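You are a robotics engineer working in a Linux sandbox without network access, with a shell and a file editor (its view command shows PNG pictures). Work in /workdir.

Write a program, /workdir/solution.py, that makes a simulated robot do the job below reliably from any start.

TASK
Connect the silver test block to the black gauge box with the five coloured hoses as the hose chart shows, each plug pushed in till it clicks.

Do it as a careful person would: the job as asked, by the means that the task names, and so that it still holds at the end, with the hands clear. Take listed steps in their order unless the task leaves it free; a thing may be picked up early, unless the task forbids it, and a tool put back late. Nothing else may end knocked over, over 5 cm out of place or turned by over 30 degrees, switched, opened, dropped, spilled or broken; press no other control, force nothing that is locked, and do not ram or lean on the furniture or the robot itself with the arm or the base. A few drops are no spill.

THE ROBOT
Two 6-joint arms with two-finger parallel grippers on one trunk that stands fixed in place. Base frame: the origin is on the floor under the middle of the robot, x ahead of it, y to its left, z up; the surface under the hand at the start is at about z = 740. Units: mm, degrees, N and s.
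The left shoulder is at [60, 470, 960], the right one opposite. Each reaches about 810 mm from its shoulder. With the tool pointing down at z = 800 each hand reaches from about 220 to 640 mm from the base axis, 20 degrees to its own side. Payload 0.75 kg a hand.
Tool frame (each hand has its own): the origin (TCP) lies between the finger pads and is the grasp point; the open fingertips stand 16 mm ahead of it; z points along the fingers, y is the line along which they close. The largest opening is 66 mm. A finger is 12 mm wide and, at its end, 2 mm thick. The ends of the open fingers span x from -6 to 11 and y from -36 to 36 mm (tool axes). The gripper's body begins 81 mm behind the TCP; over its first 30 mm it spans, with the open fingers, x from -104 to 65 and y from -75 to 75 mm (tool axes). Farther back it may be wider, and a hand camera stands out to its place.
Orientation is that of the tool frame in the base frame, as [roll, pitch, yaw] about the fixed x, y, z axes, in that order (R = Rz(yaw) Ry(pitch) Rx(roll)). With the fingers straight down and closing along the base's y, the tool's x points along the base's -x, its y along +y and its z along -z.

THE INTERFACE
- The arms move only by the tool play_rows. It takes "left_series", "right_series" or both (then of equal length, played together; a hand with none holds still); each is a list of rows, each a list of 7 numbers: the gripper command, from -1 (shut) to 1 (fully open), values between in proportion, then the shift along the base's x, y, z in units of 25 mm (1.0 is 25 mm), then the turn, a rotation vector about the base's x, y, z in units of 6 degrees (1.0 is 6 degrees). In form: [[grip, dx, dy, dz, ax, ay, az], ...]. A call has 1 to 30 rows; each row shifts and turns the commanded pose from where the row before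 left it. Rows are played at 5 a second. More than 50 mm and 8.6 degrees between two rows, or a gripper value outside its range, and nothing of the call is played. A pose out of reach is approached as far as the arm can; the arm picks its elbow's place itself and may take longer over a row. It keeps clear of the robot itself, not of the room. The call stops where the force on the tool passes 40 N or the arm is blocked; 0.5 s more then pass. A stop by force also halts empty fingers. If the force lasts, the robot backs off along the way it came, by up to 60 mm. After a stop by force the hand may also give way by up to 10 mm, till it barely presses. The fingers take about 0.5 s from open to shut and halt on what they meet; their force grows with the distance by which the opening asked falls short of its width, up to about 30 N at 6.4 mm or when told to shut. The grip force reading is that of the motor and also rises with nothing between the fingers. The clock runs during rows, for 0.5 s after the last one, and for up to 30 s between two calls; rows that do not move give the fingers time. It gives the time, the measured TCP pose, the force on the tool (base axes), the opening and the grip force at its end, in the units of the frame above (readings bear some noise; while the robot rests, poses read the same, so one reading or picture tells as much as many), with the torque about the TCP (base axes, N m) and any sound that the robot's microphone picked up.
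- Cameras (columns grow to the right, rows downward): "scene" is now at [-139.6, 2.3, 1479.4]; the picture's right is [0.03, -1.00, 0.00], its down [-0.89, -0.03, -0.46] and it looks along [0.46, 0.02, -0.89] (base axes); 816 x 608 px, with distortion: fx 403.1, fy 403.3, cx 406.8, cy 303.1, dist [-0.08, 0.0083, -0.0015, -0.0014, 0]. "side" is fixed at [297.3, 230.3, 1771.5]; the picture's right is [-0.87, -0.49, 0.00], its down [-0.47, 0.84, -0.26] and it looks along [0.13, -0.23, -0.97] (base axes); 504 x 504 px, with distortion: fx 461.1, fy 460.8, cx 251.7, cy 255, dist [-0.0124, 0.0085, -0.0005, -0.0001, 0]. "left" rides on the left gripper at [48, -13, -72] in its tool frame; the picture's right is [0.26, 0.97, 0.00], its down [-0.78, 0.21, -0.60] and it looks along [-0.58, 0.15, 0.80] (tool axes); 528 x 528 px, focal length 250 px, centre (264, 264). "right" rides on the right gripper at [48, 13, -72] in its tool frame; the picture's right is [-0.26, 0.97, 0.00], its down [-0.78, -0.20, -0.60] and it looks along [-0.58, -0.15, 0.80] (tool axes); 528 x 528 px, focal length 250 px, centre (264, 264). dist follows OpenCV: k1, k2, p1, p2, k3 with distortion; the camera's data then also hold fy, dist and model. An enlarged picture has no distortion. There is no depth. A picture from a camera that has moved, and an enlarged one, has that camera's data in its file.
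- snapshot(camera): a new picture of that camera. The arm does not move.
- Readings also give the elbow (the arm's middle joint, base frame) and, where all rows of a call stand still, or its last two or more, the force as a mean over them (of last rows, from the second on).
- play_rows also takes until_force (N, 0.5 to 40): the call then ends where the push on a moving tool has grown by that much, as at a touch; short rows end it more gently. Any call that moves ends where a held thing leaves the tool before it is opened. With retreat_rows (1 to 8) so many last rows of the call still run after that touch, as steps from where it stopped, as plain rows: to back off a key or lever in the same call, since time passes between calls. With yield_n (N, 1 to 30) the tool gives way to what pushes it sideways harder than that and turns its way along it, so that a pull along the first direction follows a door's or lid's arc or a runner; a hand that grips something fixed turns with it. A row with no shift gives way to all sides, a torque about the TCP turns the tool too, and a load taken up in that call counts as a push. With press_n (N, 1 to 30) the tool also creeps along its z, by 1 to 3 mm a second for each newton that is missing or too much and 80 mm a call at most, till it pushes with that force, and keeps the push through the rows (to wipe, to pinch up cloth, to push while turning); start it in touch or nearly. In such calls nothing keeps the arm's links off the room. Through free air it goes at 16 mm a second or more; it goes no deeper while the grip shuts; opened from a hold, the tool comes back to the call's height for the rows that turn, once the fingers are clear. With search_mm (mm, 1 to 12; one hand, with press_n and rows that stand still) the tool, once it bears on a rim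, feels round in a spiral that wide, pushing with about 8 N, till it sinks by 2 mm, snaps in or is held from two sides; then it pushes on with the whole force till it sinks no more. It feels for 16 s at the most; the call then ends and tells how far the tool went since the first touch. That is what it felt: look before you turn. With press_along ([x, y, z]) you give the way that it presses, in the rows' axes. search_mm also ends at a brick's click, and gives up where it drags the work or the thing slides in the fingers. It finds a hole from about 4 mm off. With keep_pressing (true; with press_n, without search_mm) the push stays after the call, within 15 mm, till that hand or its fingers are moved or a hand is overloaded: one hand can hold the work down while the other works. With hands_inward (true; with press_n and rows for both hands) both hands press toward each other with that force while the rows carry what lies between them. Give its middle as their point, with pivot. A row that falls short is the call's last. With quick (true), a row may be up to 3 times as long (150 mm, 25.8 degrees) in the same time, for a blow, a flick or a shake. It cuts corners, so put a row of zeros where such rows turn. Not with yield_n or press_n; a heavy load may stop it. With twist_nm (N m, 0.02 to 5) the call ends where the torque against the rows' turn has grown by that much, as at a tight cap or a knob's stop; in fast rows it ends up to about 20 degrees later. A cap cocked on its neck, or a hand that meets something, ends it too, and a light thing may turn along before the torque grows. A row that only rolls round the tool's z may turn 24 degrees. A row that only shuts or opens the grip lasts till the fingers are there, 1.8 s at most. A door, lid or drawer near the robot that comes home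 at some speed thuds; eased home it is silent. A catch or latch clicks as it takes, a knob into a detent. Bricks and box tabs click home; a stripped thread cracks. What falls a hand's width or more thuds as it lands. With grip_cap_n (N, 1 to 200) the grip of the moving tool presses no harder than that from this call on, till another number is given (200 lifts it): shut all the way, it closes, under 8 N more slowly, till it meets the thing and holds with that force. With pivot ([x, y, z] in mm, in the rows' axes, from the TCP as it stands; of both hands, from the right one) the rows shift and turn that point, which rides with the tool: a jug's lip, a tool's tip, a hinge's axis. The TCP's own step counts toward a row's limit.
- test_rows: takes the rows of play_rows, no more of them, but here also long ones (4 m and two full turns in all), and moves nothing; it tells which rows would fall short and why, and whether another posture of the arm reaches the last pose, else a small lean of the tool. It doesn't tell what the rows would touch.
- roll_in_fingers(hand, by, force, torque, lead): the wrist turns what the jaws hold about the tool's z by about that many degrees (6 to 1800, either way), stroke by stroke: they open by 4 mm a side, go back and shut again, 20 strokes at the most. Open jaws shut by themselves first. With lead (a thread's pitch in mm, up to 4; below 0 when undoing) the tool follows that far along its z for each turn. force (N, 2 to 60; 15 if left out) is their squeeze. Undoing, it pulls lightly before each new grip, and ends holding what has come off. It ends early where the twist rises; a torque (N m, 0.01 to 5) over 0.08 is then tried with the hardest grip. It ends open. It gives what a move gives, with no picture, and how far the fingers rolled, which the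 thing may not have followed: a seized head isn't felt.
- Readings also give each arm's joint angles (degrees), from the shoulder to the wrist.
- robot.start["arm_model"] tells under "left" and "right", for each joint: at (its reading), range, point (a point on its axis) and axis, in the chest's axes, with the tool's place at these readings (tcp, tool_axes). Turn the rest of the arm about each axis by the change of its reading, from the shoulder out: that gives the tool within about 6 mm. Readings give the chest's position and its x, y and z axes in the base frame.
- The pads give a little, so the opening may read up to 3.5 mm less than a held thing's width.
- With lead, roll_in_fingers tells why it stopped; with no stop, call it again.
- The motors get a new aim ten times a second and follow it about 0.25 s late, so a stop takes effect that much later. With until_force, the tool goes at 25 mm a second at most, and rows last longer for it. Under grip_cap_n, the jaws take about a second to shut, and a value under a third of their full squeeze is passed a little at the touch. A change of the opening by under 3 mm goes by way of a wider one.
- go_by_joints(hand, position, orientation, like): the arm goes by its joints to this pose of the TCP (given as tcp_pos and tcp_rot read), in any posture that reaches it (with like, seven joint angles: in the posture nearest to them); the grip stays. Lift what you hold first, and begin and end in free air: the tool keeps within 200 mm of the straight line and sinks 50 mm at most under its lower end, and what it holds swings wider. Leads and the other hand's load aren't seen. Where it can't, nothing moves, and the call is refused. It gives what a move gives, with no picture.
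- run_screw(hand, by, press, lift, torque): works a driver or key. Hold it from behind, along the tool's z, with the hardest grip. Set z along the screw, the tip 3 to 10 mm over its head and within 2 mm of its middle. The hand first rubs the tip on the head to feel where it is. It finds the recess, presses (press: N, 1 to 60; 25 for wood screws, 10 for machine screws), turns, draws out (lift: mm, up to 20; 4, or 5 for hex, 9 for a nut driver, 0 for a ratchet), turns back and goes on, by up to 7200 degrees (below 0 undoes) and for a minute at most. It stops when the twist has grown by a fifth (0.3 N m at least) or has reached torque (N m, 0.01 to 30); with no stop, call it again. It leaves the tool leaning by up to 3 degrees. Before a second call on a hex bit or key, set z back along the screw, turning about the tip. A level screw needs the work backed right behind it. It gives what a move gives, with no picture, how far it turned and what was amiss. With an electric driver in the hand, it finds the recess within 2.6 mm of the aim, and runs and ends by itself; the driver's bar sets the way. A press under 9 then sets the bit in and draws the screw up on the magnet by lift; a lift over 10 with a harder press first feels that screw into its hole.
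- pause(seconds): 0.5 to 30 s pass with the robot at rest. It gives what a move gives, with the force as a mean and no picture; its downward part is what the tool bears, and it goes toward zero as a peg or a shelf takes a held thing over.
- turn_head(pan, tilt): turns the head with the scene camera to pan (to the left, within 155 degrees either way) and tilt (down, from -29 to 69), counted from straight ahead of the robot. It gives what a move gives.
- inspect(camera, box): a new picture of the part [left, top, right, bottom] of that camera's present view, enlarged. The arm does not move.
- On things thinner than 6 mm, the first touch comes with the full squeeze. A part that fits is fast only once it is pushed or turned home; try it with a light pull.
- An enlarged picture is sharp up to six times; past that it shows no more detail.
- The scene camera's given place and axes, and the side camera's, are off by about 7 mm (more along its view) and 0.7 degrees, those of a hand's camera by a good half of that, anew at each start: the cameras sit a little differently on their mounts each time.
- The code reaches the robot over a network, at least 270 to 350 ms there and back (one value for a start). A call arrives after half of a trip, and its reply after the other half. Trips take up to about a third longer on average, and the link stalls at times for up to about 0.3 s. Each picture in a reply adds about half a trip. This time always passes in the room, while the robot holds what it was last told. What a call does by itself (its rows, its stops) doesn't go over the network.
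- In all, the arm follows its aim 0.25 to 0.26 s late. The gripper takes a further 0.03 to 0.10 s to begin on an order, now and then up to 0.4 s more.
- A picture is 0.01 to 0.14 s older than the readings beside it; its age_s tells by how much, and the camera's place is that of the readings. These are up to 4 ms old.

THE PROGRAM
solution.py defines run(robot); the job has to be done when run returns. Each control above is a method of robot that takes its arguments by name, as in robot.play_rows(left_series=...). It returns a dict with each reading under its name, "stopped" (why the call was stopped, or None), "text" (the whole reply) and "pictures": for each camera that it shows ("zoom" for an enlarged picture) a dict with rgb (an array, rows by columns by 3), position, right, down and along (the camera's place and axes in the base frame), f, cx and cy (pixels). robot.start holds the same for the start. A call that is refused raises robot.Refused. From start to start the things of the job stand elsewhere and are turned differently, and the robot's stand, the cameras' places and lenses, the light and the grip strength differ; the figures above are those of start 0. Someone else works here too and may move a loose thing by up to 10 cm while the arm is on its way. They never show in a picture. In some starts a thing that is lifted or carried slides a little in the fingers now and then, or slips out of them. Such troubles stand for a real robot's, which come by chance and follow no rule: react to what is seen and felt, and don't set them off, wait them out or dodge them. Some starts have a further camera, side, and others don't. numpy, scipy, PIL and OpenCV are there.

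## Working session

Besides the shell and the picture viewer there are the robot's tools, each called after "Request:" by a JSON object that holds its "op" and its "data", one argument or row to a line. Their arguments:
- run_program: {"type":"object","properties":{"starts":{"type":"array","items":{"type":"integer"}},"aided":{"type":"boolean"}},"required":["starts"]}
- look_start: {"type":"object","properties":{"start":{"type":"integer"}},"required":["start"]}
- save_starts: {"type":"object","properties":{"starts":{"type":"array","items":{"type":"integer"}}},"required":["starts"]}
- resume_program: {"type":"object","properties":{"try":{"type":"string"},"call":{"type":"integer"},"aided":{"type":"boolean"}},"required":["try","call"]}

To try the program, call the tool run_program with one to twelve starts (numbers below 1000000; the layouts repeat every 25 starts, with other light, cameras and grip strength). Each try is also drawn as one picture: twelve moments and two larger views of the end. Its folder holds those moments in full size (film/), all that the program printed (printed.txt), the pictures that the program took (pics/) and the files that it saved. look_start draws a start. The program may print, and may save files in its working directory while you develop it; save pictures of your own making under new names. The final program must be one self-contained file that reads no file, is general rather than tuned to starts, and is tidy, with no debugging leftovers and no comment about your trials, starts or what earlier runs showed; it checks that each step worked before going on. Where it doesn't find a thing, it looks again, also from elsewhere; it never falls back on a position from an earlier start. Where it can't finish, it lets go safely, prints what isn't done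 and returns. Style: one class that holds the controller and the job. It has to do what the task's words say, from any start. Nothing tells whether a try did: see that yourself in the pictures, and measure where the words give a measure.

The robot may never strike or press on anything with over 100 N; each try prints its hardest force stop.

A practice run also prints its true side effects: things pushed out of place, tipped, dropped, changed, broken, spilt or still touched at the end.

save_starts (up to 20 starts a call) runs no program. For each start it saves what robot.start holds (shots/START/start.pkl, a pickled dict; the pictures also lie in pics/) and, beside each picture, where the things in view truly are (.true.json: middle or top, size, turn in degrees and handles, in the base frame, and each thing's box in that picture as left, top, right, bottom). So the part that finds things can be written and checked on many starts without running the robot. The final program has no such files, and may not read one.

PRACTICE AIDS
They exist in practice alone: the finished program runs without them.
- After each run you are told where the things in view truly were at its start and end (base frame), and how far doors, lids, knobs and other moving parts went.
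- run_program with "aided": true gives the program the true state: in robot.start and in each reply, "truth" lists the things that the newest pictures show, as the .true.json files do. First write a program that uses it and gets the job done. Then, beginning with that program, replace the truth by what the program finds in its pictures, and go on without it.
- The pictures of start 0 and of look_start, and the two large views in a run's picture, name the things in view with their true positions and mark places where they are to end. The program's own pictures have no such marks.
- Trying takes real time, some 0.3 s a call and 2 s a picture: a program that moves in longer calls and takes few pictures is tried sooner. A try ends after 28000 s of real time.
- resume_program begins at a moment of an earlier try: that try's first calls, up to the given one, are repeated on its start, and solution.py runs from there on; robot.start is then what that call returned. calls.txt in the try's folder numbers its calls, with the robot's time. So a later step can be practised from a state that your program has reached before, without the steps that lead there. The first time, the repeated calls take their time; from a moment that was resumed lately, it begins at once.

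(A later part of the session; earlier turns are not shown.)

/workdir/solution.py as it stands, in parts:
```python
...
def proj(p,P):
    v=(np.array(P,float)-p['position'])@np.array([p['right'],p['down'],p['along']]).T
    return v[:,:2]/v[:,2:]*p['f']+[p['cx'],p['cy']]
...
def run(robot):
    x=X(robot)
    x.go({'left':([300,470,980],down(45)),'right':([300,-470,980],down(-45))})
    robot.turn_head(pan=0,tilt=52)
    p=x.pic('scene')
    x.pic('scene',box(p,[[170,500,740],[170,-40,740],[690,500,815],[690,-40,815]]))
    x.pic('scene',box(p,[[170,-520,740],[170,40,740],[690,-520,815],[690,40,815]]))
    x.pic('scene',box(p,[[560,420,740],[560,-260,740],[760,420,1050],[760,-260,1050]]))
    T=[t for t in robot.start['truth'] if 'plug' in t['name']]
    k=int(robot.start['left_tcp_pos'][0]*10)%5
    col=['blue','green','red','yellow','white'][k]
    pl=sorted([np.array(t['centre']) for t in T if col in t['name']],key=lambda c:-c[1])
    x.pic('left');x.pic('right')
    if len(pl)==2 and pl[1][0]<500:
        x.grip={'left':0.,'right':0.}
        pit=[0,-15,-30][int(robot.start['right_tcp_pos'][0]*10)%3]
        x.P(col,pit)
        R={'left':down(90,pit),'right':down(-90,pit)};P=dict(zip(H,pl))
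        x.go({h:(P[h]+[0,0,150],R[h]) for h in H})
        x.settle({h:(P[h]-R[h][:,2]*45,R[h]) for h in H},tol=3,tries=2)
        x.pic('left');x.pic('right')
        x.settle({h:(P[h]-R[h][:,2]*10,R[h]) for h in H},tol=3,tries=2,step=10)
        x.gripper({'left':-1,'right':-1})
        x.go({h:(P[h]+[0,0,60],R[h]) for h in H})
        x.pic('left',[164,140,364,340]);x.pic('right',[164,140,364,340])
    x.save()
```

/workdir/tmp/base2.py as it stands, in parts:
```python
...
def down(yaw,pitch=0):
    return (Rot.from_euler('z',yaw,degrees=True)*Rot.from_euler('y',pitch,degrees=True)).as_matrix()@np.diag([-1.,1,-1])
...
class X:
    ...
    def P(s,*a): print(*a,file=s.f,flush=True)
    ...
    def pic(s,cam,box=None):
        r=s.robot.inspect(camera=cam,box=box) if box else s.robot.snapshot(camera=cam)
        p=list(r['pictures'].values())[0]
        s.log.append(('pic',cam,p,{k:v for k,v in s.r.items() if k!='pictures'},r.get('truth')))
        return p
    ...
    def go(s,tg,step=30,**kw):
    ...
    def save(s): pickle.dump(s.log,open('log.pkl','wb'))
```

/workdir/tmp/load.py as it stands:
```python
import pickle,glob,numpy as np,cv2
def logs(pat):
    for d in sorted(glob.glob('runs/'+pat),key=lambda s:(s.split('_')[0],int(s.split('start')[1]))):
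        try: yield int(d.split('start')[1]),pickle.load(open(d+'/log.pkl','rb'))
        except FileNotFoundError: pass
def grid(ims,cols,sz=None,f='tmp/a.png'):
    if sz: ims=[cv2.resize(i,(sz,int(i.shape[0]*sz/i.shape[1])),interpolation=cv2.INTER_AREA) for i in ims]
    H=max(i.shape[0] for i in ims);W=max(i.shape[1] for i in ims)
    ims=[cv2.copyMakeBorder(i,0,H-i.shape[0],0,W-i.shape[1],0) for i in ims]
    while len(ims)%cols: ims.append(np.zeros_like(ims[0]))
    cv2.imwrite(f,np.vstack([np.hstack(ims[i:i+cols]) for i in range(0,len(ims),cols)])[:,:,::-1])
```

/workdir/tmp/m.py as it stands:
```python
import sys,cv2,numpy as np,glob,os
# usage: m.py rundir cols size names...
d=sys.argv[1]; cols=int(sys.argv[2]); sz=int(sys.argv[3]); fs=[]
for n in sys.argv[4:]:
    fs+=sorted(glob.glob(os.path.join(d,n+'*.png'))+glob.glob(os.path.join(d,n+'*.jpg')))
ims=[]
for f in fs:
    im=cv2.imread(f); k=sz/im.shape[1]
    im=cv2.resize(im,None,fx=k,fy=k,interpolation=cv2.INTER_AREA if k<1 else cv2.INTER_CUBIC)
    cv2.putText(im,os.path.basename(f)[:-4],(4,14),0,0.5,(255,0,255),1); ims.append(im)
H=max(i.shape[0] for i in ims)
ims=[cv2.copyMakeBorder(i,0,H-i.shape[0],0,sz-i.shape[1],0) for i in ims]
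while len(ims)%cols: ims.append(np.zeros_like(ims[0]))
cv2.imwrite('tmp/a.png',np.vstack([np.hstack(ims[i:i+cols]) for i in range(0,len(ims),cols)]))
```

View /workdir/tmp/a.png

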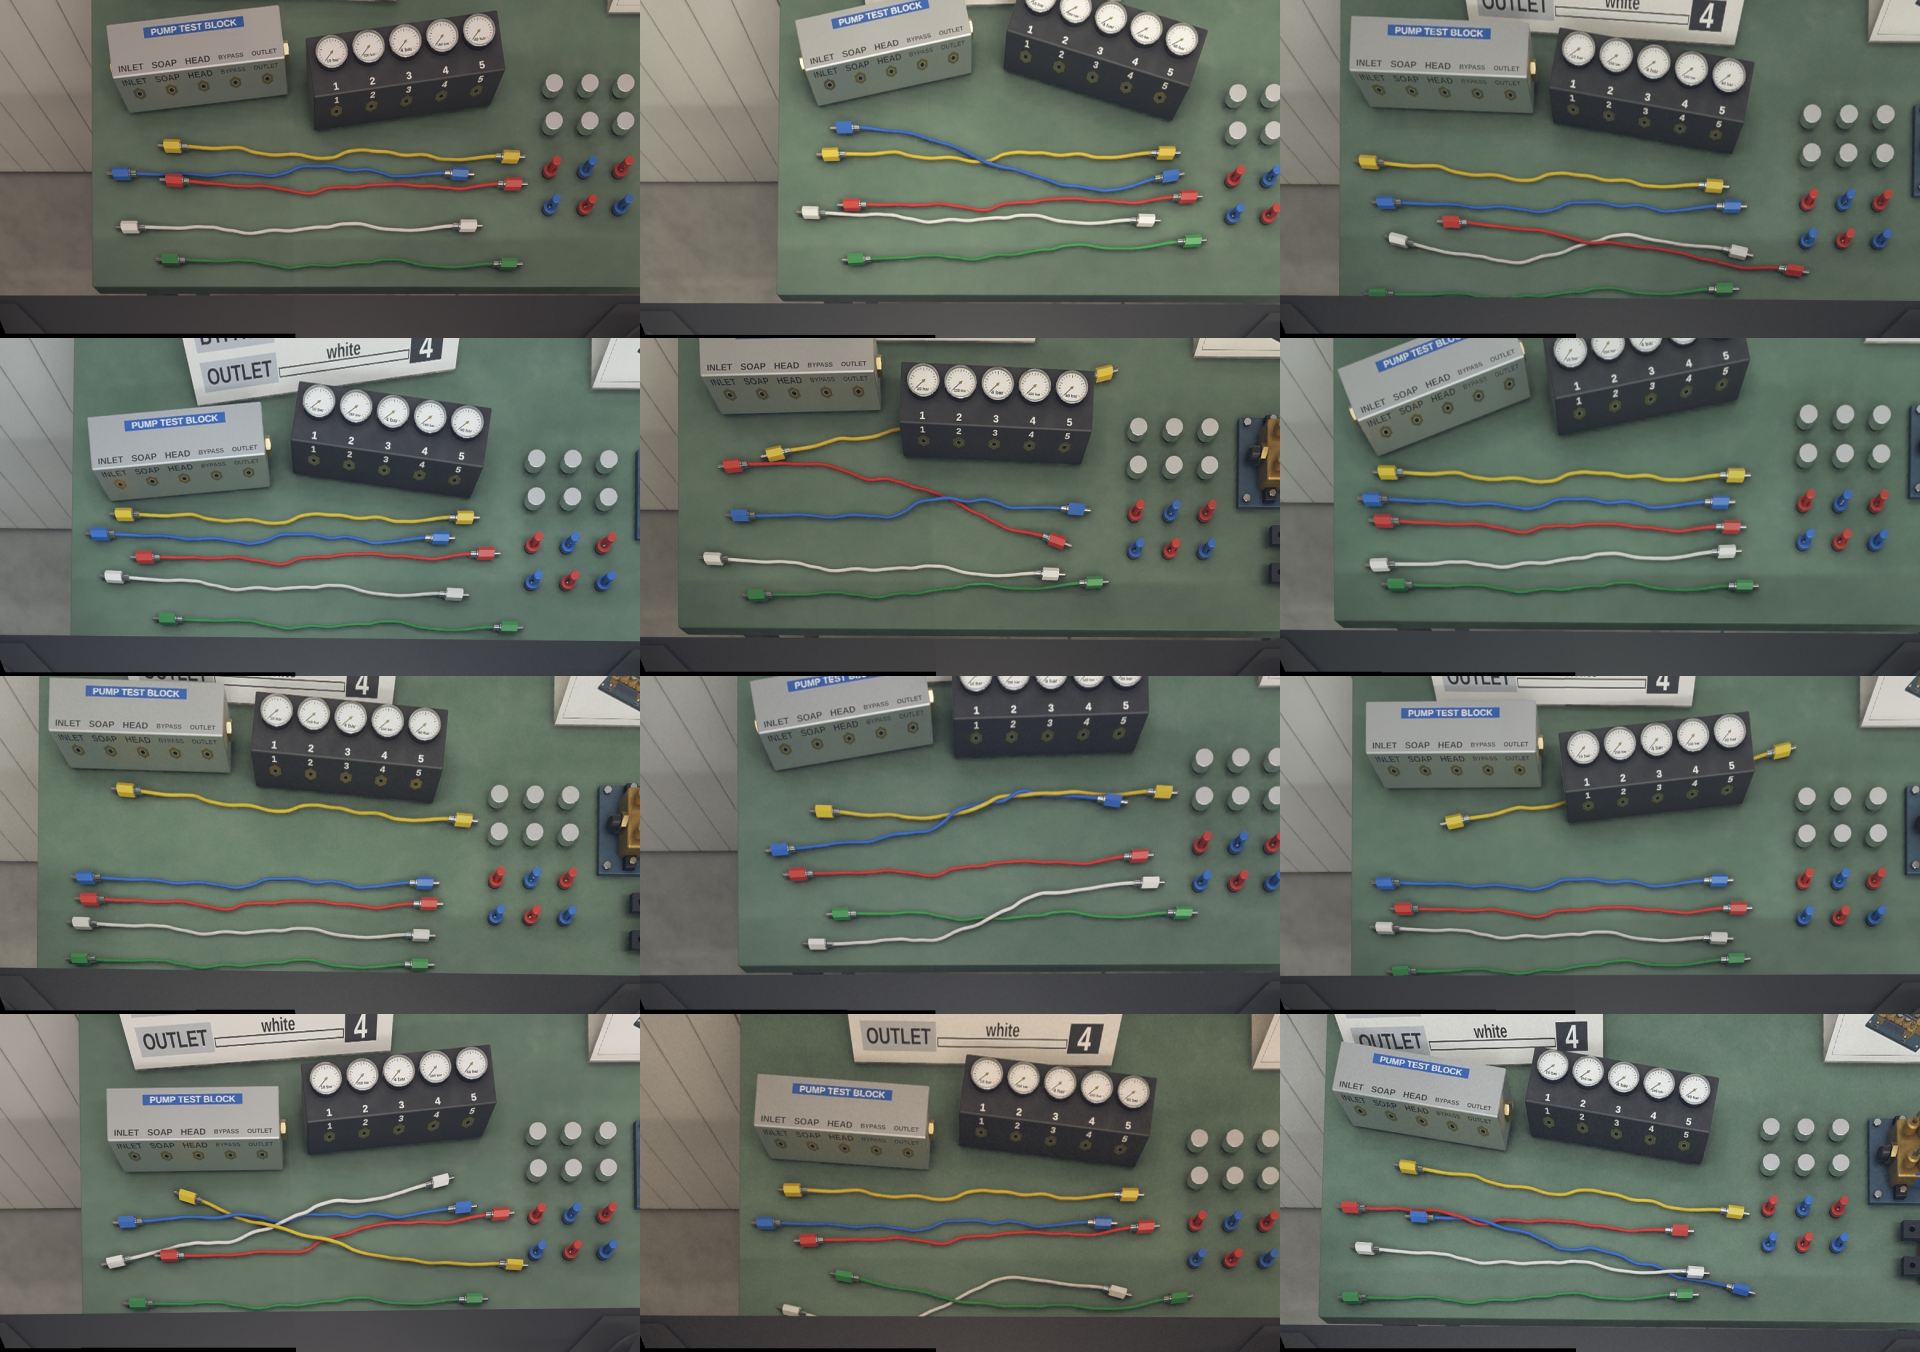

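View /workdir/tmp/b.png

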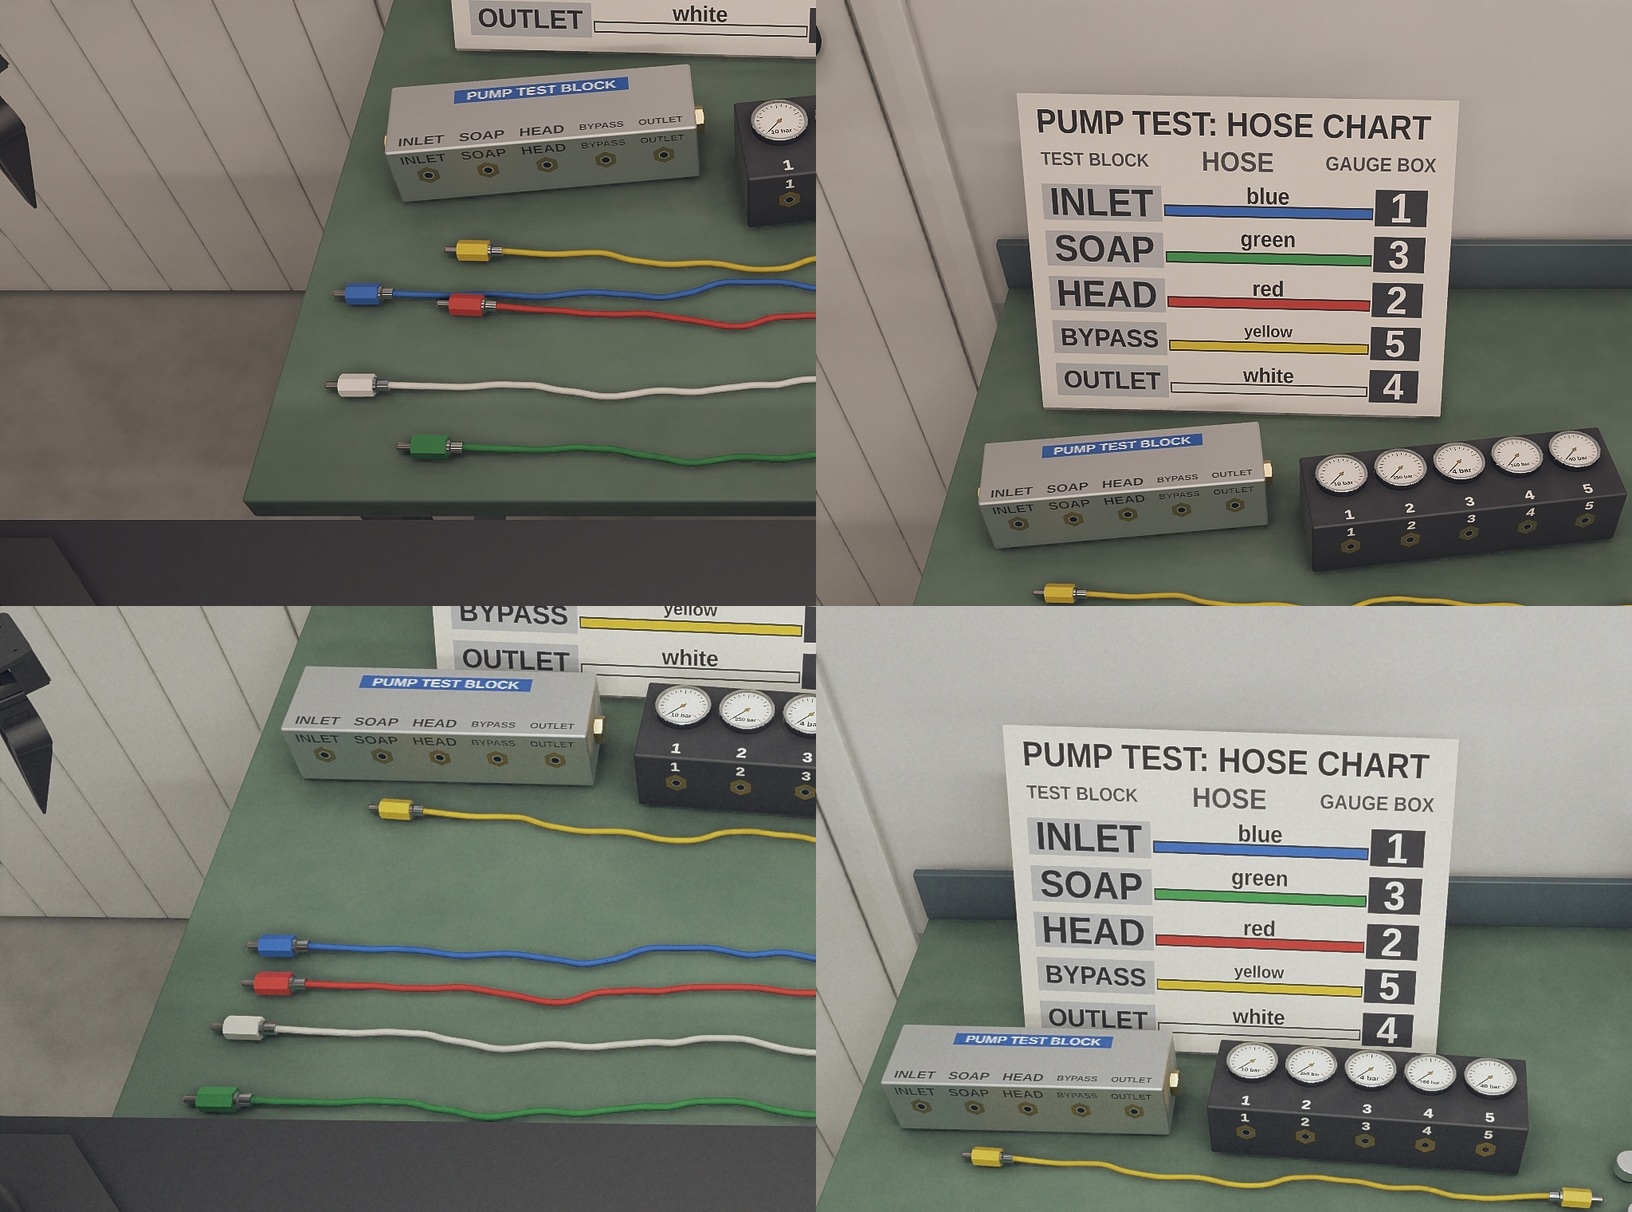

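```bash
cd /workdir; python3 - <<'E'
import json,numpy as np
def ray(c,u,v): 
    d=np.array(c['along'])+np.array(c['right'])*(u-c['cx'])/c['f']+np.array(c['down'])*(v-c['cy'])/c['f']; return np.array(c['position']),d
for f,pts in (('shots/0/pics/000_side.json',[(327,383),(503,186)]),('shots/4/pics/000_side.json',[(316,431),(503,227)]),('runs/007_start25/pics/004_zoom.json',[(100,520),(700,520)])):
    c=json.load(open(f))
    for p in pts:
        o,d=ray(c,*p); print(f,[(z,(o+d*(z-o[2])/d[2])[:2].round()) for z in (780,820,860,900)])
E
cat tmp/base2.py > solution.py; cat >> solution.py <<'E'
def proj(p,P):
    v=(np.array(P,float)-p['position'])@np.array([p['right'],p['down'],p['along']]).T
    return v[:,:2]/v[:,2:]*p['f']+[p['cx'],p['cy']]
def box(p,P):
    u=proj(p,P);H_,W_=p['rgb'].shape[:2]
    return [int(v) for v in (*np.maximum(u.min(0),0),*np.minimum(u.max(0),[W_,H_]))]
def run(robot):
    x=X(robot)
    x.go({'left':([300,470,980],down(45)),'right':([300,-470,980],down(-45))})
    robot.turn_head(pan=0,tilt=52)
    p=x.pic('scene')
    x.pic('scene',box(p,[[200,470,740],[200,-40,740],[690,470,815],[690,-40,815]]))
    x.pic('scene',box(p,[[200,-500,740],[200,40,740],[690,-500,815],[690,40,815]]))
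    x.pic('scene',box(p,[[560,420,740],[560,-260,740],[760,420,1050],[760,-260,1050]]))
    x.pic('left');x.pic('right')
    x.go({'left':([330,270,930],down(90)),'right':([330,-270,930],down(-90))})
    x.pic('left');x.pic('right')
    if robot.start['left_tcp_pos'][0]<1000:
      for px in (260,230,200,180):
        for roll in (0,15,30):
          for y in (100,250,400):
            R=Rot.from_euler('y',roll,degrees=True).as_matrix()@down(90)
            p0,R0=x.cmd['left']
            rv=Rot.from_matrix(R@R0.T).as_rotvec(degrees=True)/6
            rows=[[0,0,(y-p0[1])/25,0,*rv],[0,(px-p0[0])/25,0,-80/25,0,0,0],[0,0,0,(760-p0[2]+80)/25,0,0,0]]
            r=robot.test_rows(left_series=[[float(v) for v in r] for r in rows])
            x.P(px,roll,y,r['text'].replace('\n',' | '))
    x.save()
E
```

```text
shots/0/pics/000_side.json [(780, array([157., 161.])), (820, array([163., 164.])), (860, array([169., 166.])), (900, array([174., 169.]))]
shots/0/pics/000_side.json [(780, array([   2., -433.])), (820, array([  14., -406.])), (860, array([  26., -379.])), (900, array([  38., -352.]))]
shots/4/pics/000_side.json [(780, array([145., 235.])), (820, array([149., 237.])), (860, array([153., 238.])), (900, array([157., 240.]))]
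shots/4/pics/000_side.json [(780, array([ 113., -283.])), (820, array([ 118., -262.])), (860, array([ 124., -241.])), (900, array([ 129., -219.]))]Traceback (most recent call last):
  File "<stdin>", line 5, in <module>
FileNotFoundError: [Errno 2] No such file or directory: 'runs/007_start25/pics/004_zoom.json'
```

Request:
{"op": "run_program", "data": {
  "starts": [39],
  "aided": true
}}

```text
start 39: the program ran to its end; ended at 24 s after 47 calls; force stops 0; side effects: none; picture: runs/008_start39/film.png
truly, at the start (base frame, mm): blue test hose middle [344.0, 41.0, 743.0]; blue test plug middle [375.0, 311.0, 749.0], turned 2.0 degrees; blue test plug middle [367.0, -228.0, 749.0], turned -166.0 degrees; green test hose middle [227.0, 31.0, 743.0]; green test plug middle [247.0, 303.0, 749.0], turned 179.0 degrees; green test plug middle [225.0, -243.0, 749.0], turned 3.0 degrees; red test hose middle [272.0, -28.0, 745.0]; red test plug middle [188.0, 227.0, 748.0], turned -133.0 degrees; red test plug middle [304.0, -299.0, 747.0], turned 6.0 degrees; yellow test hose middle [416.0, 34.0, 743.0]; yellow test plug middle [418.0, 308.0, 749.0], turned 0.0 degrees; yellow test plug middle [414.0, -240.0, 749.0], turned 8.0 degrees; white test hose middle [369.0, -49.0, 745.0]; white test plug middle [335.0, 223.0, 748.0], turned -2.0 degrees; white test plug middle [403.0, -320.0, 748.0], turned -176.0 degrees; black gauge box middle [512.0, -126.0, 776.0], turned -94.0 degrees
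truly, at the end (base frame, mm): blue test hose middle [344.0, 41.0, 743.0]; blue test plug middle [375.0, 311.0, 749.0], turned 2.0 degrees; blue test plug middle [367.0, -228.0, 749.0], turned -166.0 degrees; green test hose middle [227.0, 31.0, 743.0]; green test plug middle [247.0, 303.0, 749.0], turned 179.0 degrees; green test plug middle [225.0, -243.0, 749.0], turned 3.0 degrees; red test hose middle [272.0, -28.0, 745.0]; red test plug middle [188.0, 227.0, 748.0], turned -133.0 degrees; red test plug middle [304.0, -299.0, 747.0], turned 6.0 degrees; yellow test hose middle [416.0, 34.0, 743.0]; yellow test plug middle [418.0, 308.0, 749.0], turned 0.0 degrees; yellow test plug middle [414.0, -240.0, 749.0], turned 8.0 degrees; white test hose middle [369.0, -49.0, 745.0]; white test plug middle [335.0, 223.0, 748.0], turned -2.0 degrees; white test plug middle [403.0, -320.0, 748.0], turned -176.0 degrees; blue check valve middle [310.0, -377.0, 755.0], turned 90.0 degrees
```

```bash
cd /workdir; d=$(ls -d runs/* | tail -1); tail -36 $d/dbg.txt | cut -c1-260; python3 tmp/m.py $d/pics 2 700 '*_zoom' '01*_left' '01*_right'
```

```text
260 0 100 every row is in reach
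260 0 250 every row is in reach
260 0 400 every row is in reach
260 15 100 every row is in reach
260 15 250 every row is in reach
260 15 400 every row is in reach
260 30 100 every row is in reach
260 30 250 every row is in reach
260 30 400 every row is in reach
230 0 100 left hand would fall short: row 3 (row 3: the arm would meet the robot's body; short by 45.0 mm and 0.0 degrees; no clear posture reaches the last pose from here; it does with the tool turned by [-11.0, 11.0, 0.0] degrees about the base axes)
230 0 250 left hand would fall short: row 3 (row 3: the arm would meet the robot's body; short by 46.0 mm and 0.0 degrees; no clear posture reaches the last pose from here; it does with the tool turned by [-11.0, 11.0, 0.0] degrees about the base axes)
230 0 400 left hand would fall short: row 3 (row 3: the arm would meet the robot's body; short by 49.0 mm and 0.0 degrees; no clear posture reaches the last pose from here; it does with the tool turned by [-11.0, 11.0, 0.0] degrees about the base axes)
230 15 100 every row is in reach
230 15 250 every row is in reach
230 15 400 every row is in reach
230 30 100 every row is in reach
230 30 250 every row is in reach
230 30 400 every row is in reach
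200 0 100 left hand would fall short: row 2, 3 (row 2: the arm would meet the robot's body; short by 14.0 mm and 0.0 degrees; no clear posture reaches the last pose from here)
200 0 250 left hand would fall short: row 2, 3 (row 2: the arm would meet the robot's body; short by 15.0 mm and 0.0 degrees; no clear posture reaches the last pose from here)
200 0 400 left hand would fall short: row 2, 3 (row 2: the arm would meet the robot's body; short by 17.0 mm and 0.0 degrees; no clear posture reaches the last pose from here)
200 15 100 left hand would fall short: row 3 (row 3: the arm would meet the robot's body; short by 78.0 mm and 0.0 degrees; no clear posture reaches the last pose from here)
200 15 250 left hand would fall short: row 3 (row 3: the arm would meet the robot's body; short by 78.0 mm and 0.0 degrees; no clear posture reaches the last pose from here)
200 15 400 left hand would fall short: row 2, 3 (row 2: the arm would meet the robot's body; short by 5.0 mm and 0.0 degrees; no clear posture reaches the last pose from here)
200 30 100 left hand would fall short: row 3 (row 3: the arm would meet the robot's body; short by 68.0 mm and 0.0 degrees; no clear posture reaches the last pose from here)
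200 30 250 left hand would fall short: row 3 (row 3: the arm would meet the robot's body; short by 68.0 mm and 0.0 degrees; no clear posture reaches the last pose from here)
200 30 400 left hand would fall short: row 3 (row 3: the arm would meet the robot's body; short by 68.0 mm and 0.0 degrees; no clear posture reaches the last pose from here)
180 0 100 left hand would fall short: row 2, 3 (row 2: the arm would meet the robot's body; short by 17.0 mm and 0.0 degrees; no clear posture reaches the last pose from here)
180 0 250 left hand would fall short: row 2, 3 (row 2: the arm would meet the robot's body; short by 18.0 mm and 0.0 degrees; no clear posture reaches the last pose from here)
180 0 400 left hand would fall short: row 2, 3 (row 2: the arm would meet the robot's body; short by 34.0 mm and 0.0 degrees; no clear posture reaches the last pose from here)
180 15 100 left hand would fall short: row 3 (row 3: the arm would meet the robot's body; short by 78.0 mm and 0.0 degrees; no clear posture reaches the last pose from here)
180 15 250 left hand would fall short: row 3 (row 3: the arm would meet the robot's body; short by 78.0 mm and 0.0 degrees; no clear posture reaches the last pose from here)
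180 15 400 left hand would fall short: row 2, 3 (row 2: the arm would meet the robot's body; short by 23.0 mm and 0.0 degrees; no clear posture reaches the last pose from here)
180 30 100 left hand would fall short: row 3 (row 3: the arm would meet the robot's body; short by 68.0 mm and 0.0 degrees; no clear posture reaches the last pose from here)
180 30 250 left hand would fall short: row 3 (row 3: the arm would meet the robot's body; short by 68.0 mm and 0.0 degrees; no clear posture reaches the last pose from here)
180 30 400 left hand would fall short: row 2, 3 (row 2: the arm would meet the robot's body; short by 18.0 mm and 0.0 degrees; no clear posture reaches the last pose from here)
```

View /workdir/tmp/a.png

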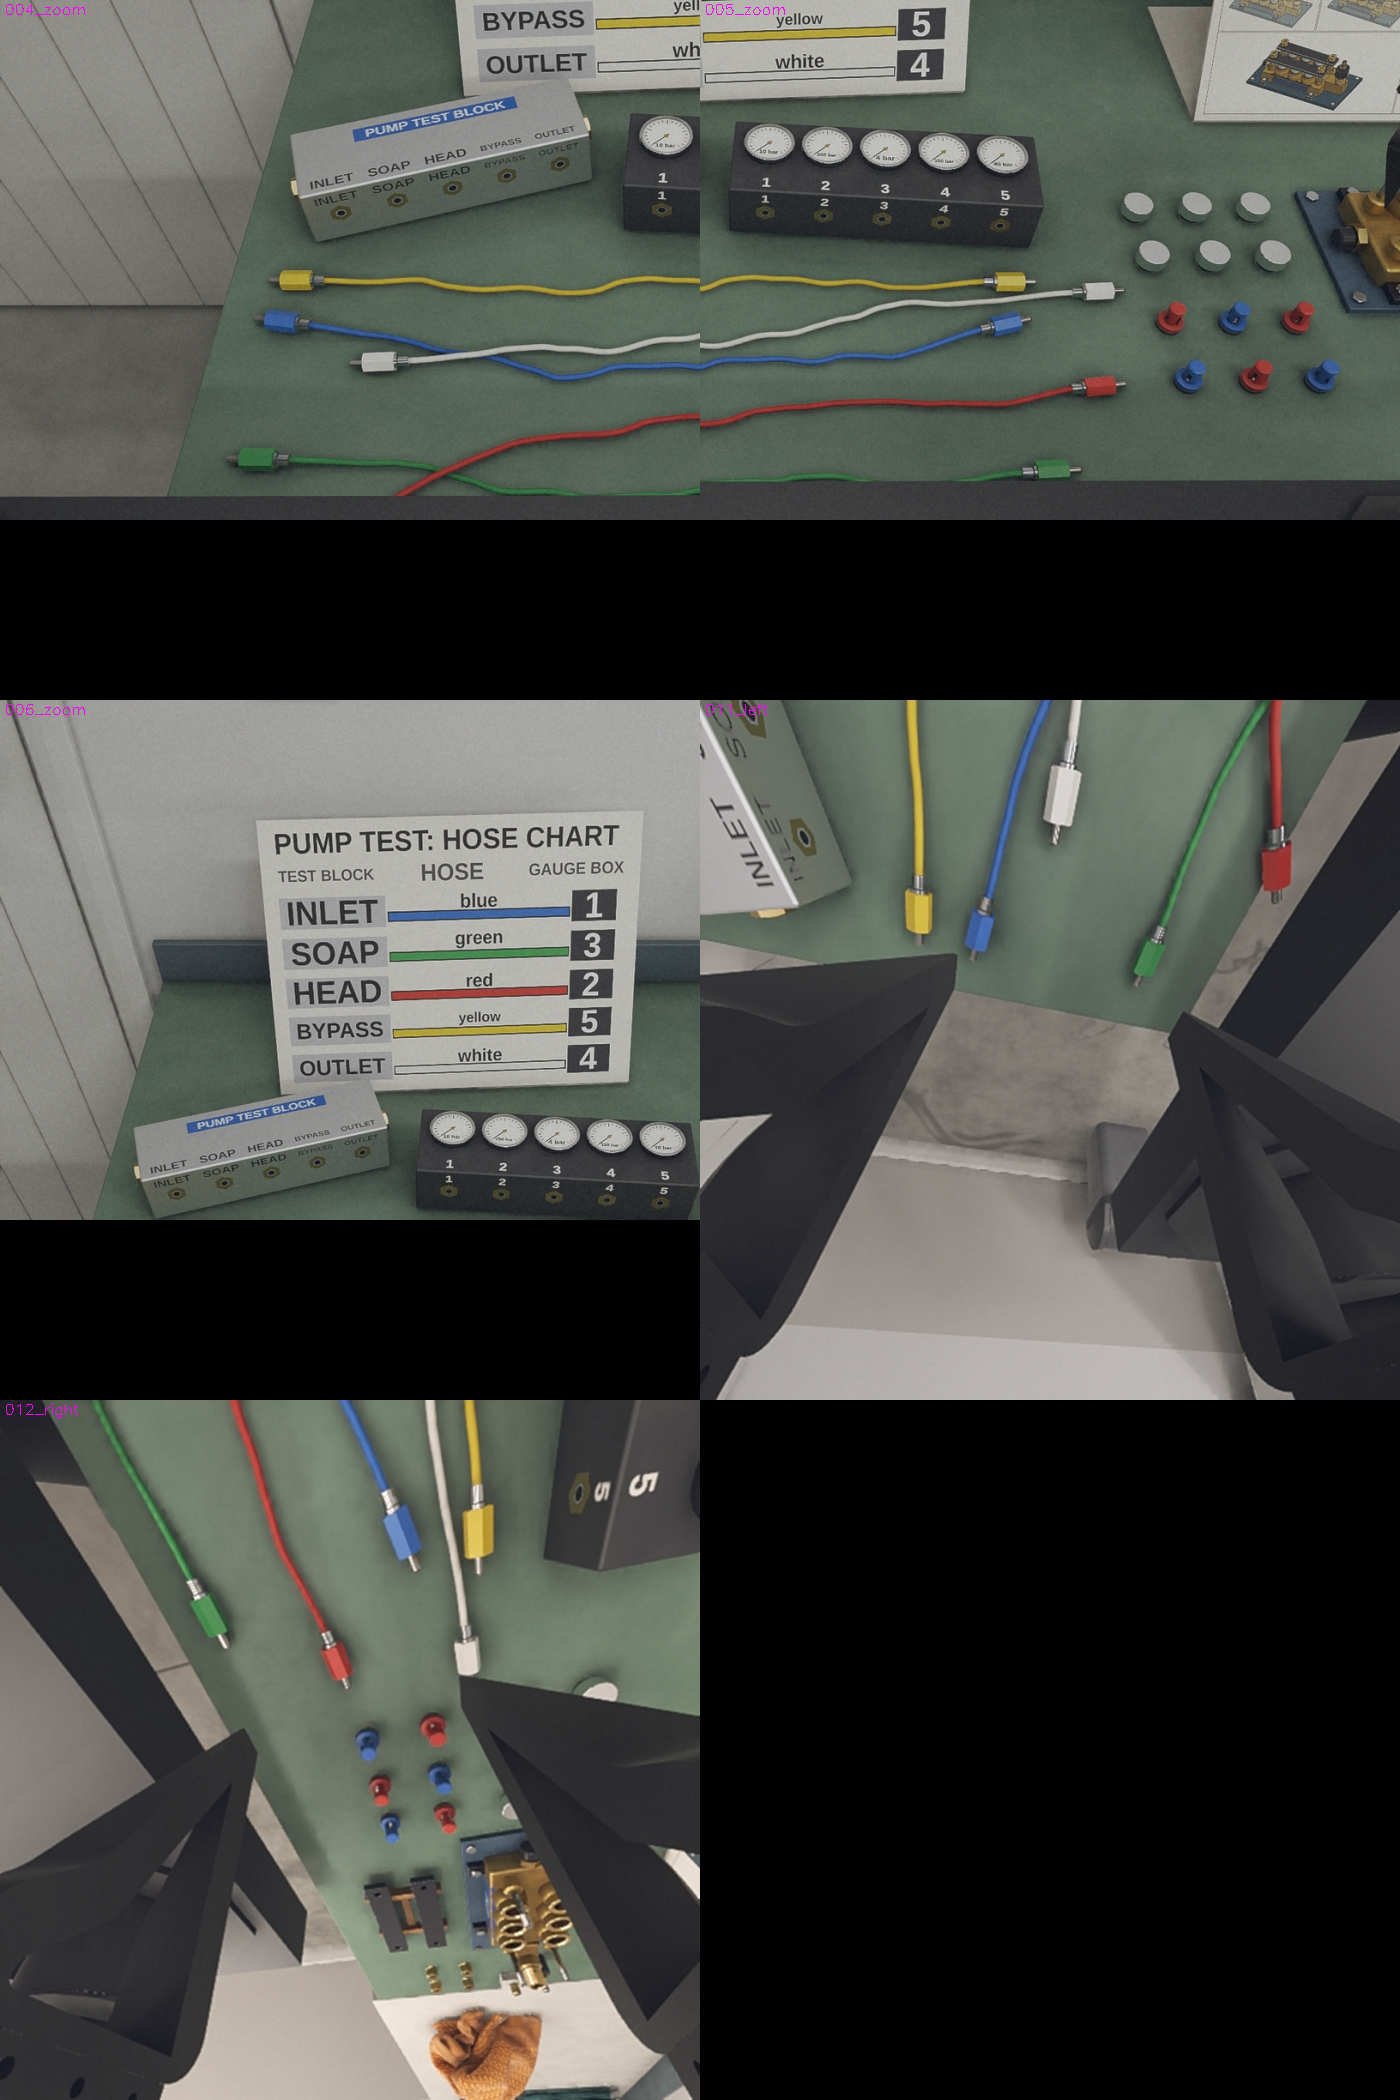

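```bash
cd /workdir
cat > tmp/col.py <<'E'
import sys; sys.path.insert(0,'tmp')
from load import *
np.set_printoptions(precision=2,suppress=True,linewidth=200)
def feats(rgb):
    l=np.log(cv2.GaussianBlur(rgb.astype(np.float32),(0,0),1.0)+8)
    return np.dstack([l[...,0]-l[...,1],l[...,2]-l[...,1],l.max(2)])
def mat(F):
    f=F.reshape(-1,3);m=(f[:,0]+f[:,1]<-0.25)&(f[:,0]<-0.03)&(f[:,1]<-0.03)&(f[:,2]>3.8)
    f=f[m];c=np.median(f,0)
    for i in range(3): c=np.median(f[np.linalg.norm(f[:,:2]-c[:2],axis=1)<0.08],0)
    return c
ims=[];allH={k:np.zeros((300,300)) for k in 'sh'}
for s,L in logs('007*'):
    P=[l for l in L if l[0]=='pic']
    out=[]
    for k,l in zip('sshhhhhh',[P[1],P[2]]+P[4:10]):
        F=feats(l[2]['rgb']);c=mat(F);out.append(c)
        f=(F-c).reshape(-1,3);f=f[f[:,2]>-0.5]
        allH[k]+=np.histogram2d(f[:,1],f[:,0],300,[[-1.3,1.7],[-1.2,1.8]])[0]
    print(s,*[o for o in out[:1]+out[2:6]])
for k in allH:
    im=cv2.applyColorMap(np.clip(np.log1p(allH[k])*28,0,255).astype('uint8'),cv2.COLORMAP_JET)[:,:,::-1]
    im=cv2.resize(im,None,fx=2.5,fy=2.5)
    for v in np.arange(-1,1.6,.5):
        cv2.line(im,(int((v+1.2)*250),0),(int((v+1.2)*250),750),(255,255,255));cv2.line(im,(0,int((v+1.3)*250)),(750,int((v+1.3)*250)),(255,255,255))
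        cv2.putText(im,str(v),(int((v+1.2)*250),12),0,.5,(255,255,255));cv2.putText(im,str(v),(0,int((v+1.3)*250)),0,.5,(255,255,255))
    ims.append(im)
grid(ims,2)
E
python3 tmp/col.py
```

```text
25 [-0.1  -0.16  4.69] [-0.15 -0.11  4.76] [-0.13 -0.13  4.85] [-0.15 -0.11  4.7 ] [-0.14 -0.12  4.81]
26 [-0.13 -0.17  4.91] [-0.25 -0.09  4.93] [-0.11 -0.17  4.71] [-0.24 -0.08  4.99] [-0.11 -0.16  4.64]
27 [-0.15 -0.14  4.71] [-0.17 -0.11  4.72] [-0.13 -0.15  4.83] [-0.17 -0.11  4.59] [-0.13 -0.14  4.7 ]
28 [-0.19 -0.09  4.82] [-0.18 -0.09  4.85] [-0.17 -0.11  4.99] [-0.18 -0.09  4.73] [-0.16 -0.1   4.93]
29 [-0.13 -0.15  4.7 ] [-0.14 -0.14  4.61] [-0.1  -0.17  4.88] [-0.14 -0.13  4.51] [-0.11 -0.16  4.76]
30 [-0.19 -0.13  4.76] [-0.13 -0.16  4.95] [-0.15 -0.14  5.02] [-0.12 -0.15  4.93] [-0.15 -0.14  4.88]
31 [-0.15 -0.15  4.86] [-0.12 -0.18  4.95] [-0.11 -0.19  5.05] [-0.12 -0.17  4.75] [-0.11 -0.18  4.94]
32 [-0.15 -0.12  4.81] [-0.16 -0.1   4.97] [-0.16 -0.11  4.79] [-0.49 -0.37  5.22] [-0.16 -0.1   4.62]
33 [-0.17 -0.13  4.77] [-0.17 -0.14  4.93] [-0.14 -0.13  4.84] [-0.17 -0.13  4.97] [-0.15 -0.13  4.7 ]
34 [-0.13 -0.13  4.8 ] [-0.11 -0.15  4.85] [-0.15 -0.13  4.95] [-0.12 -0.15  4.69] [-0.15 -0.12  4.92]
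35 [-0.09 -0.18  4.68] [-0.18 -0.12  4.77] [-0.09 -0.18  4.68] [-0.18 -0.11  4.76] [-0.09 -0.17  4.56]
36 [-0.17 -0.11  4.87] [-0.13 -0.14  4.81] [-0.15 -0.11  4.85] [-0.13 -0.14  4.63] [-0.16 -0.12  4.75]
```

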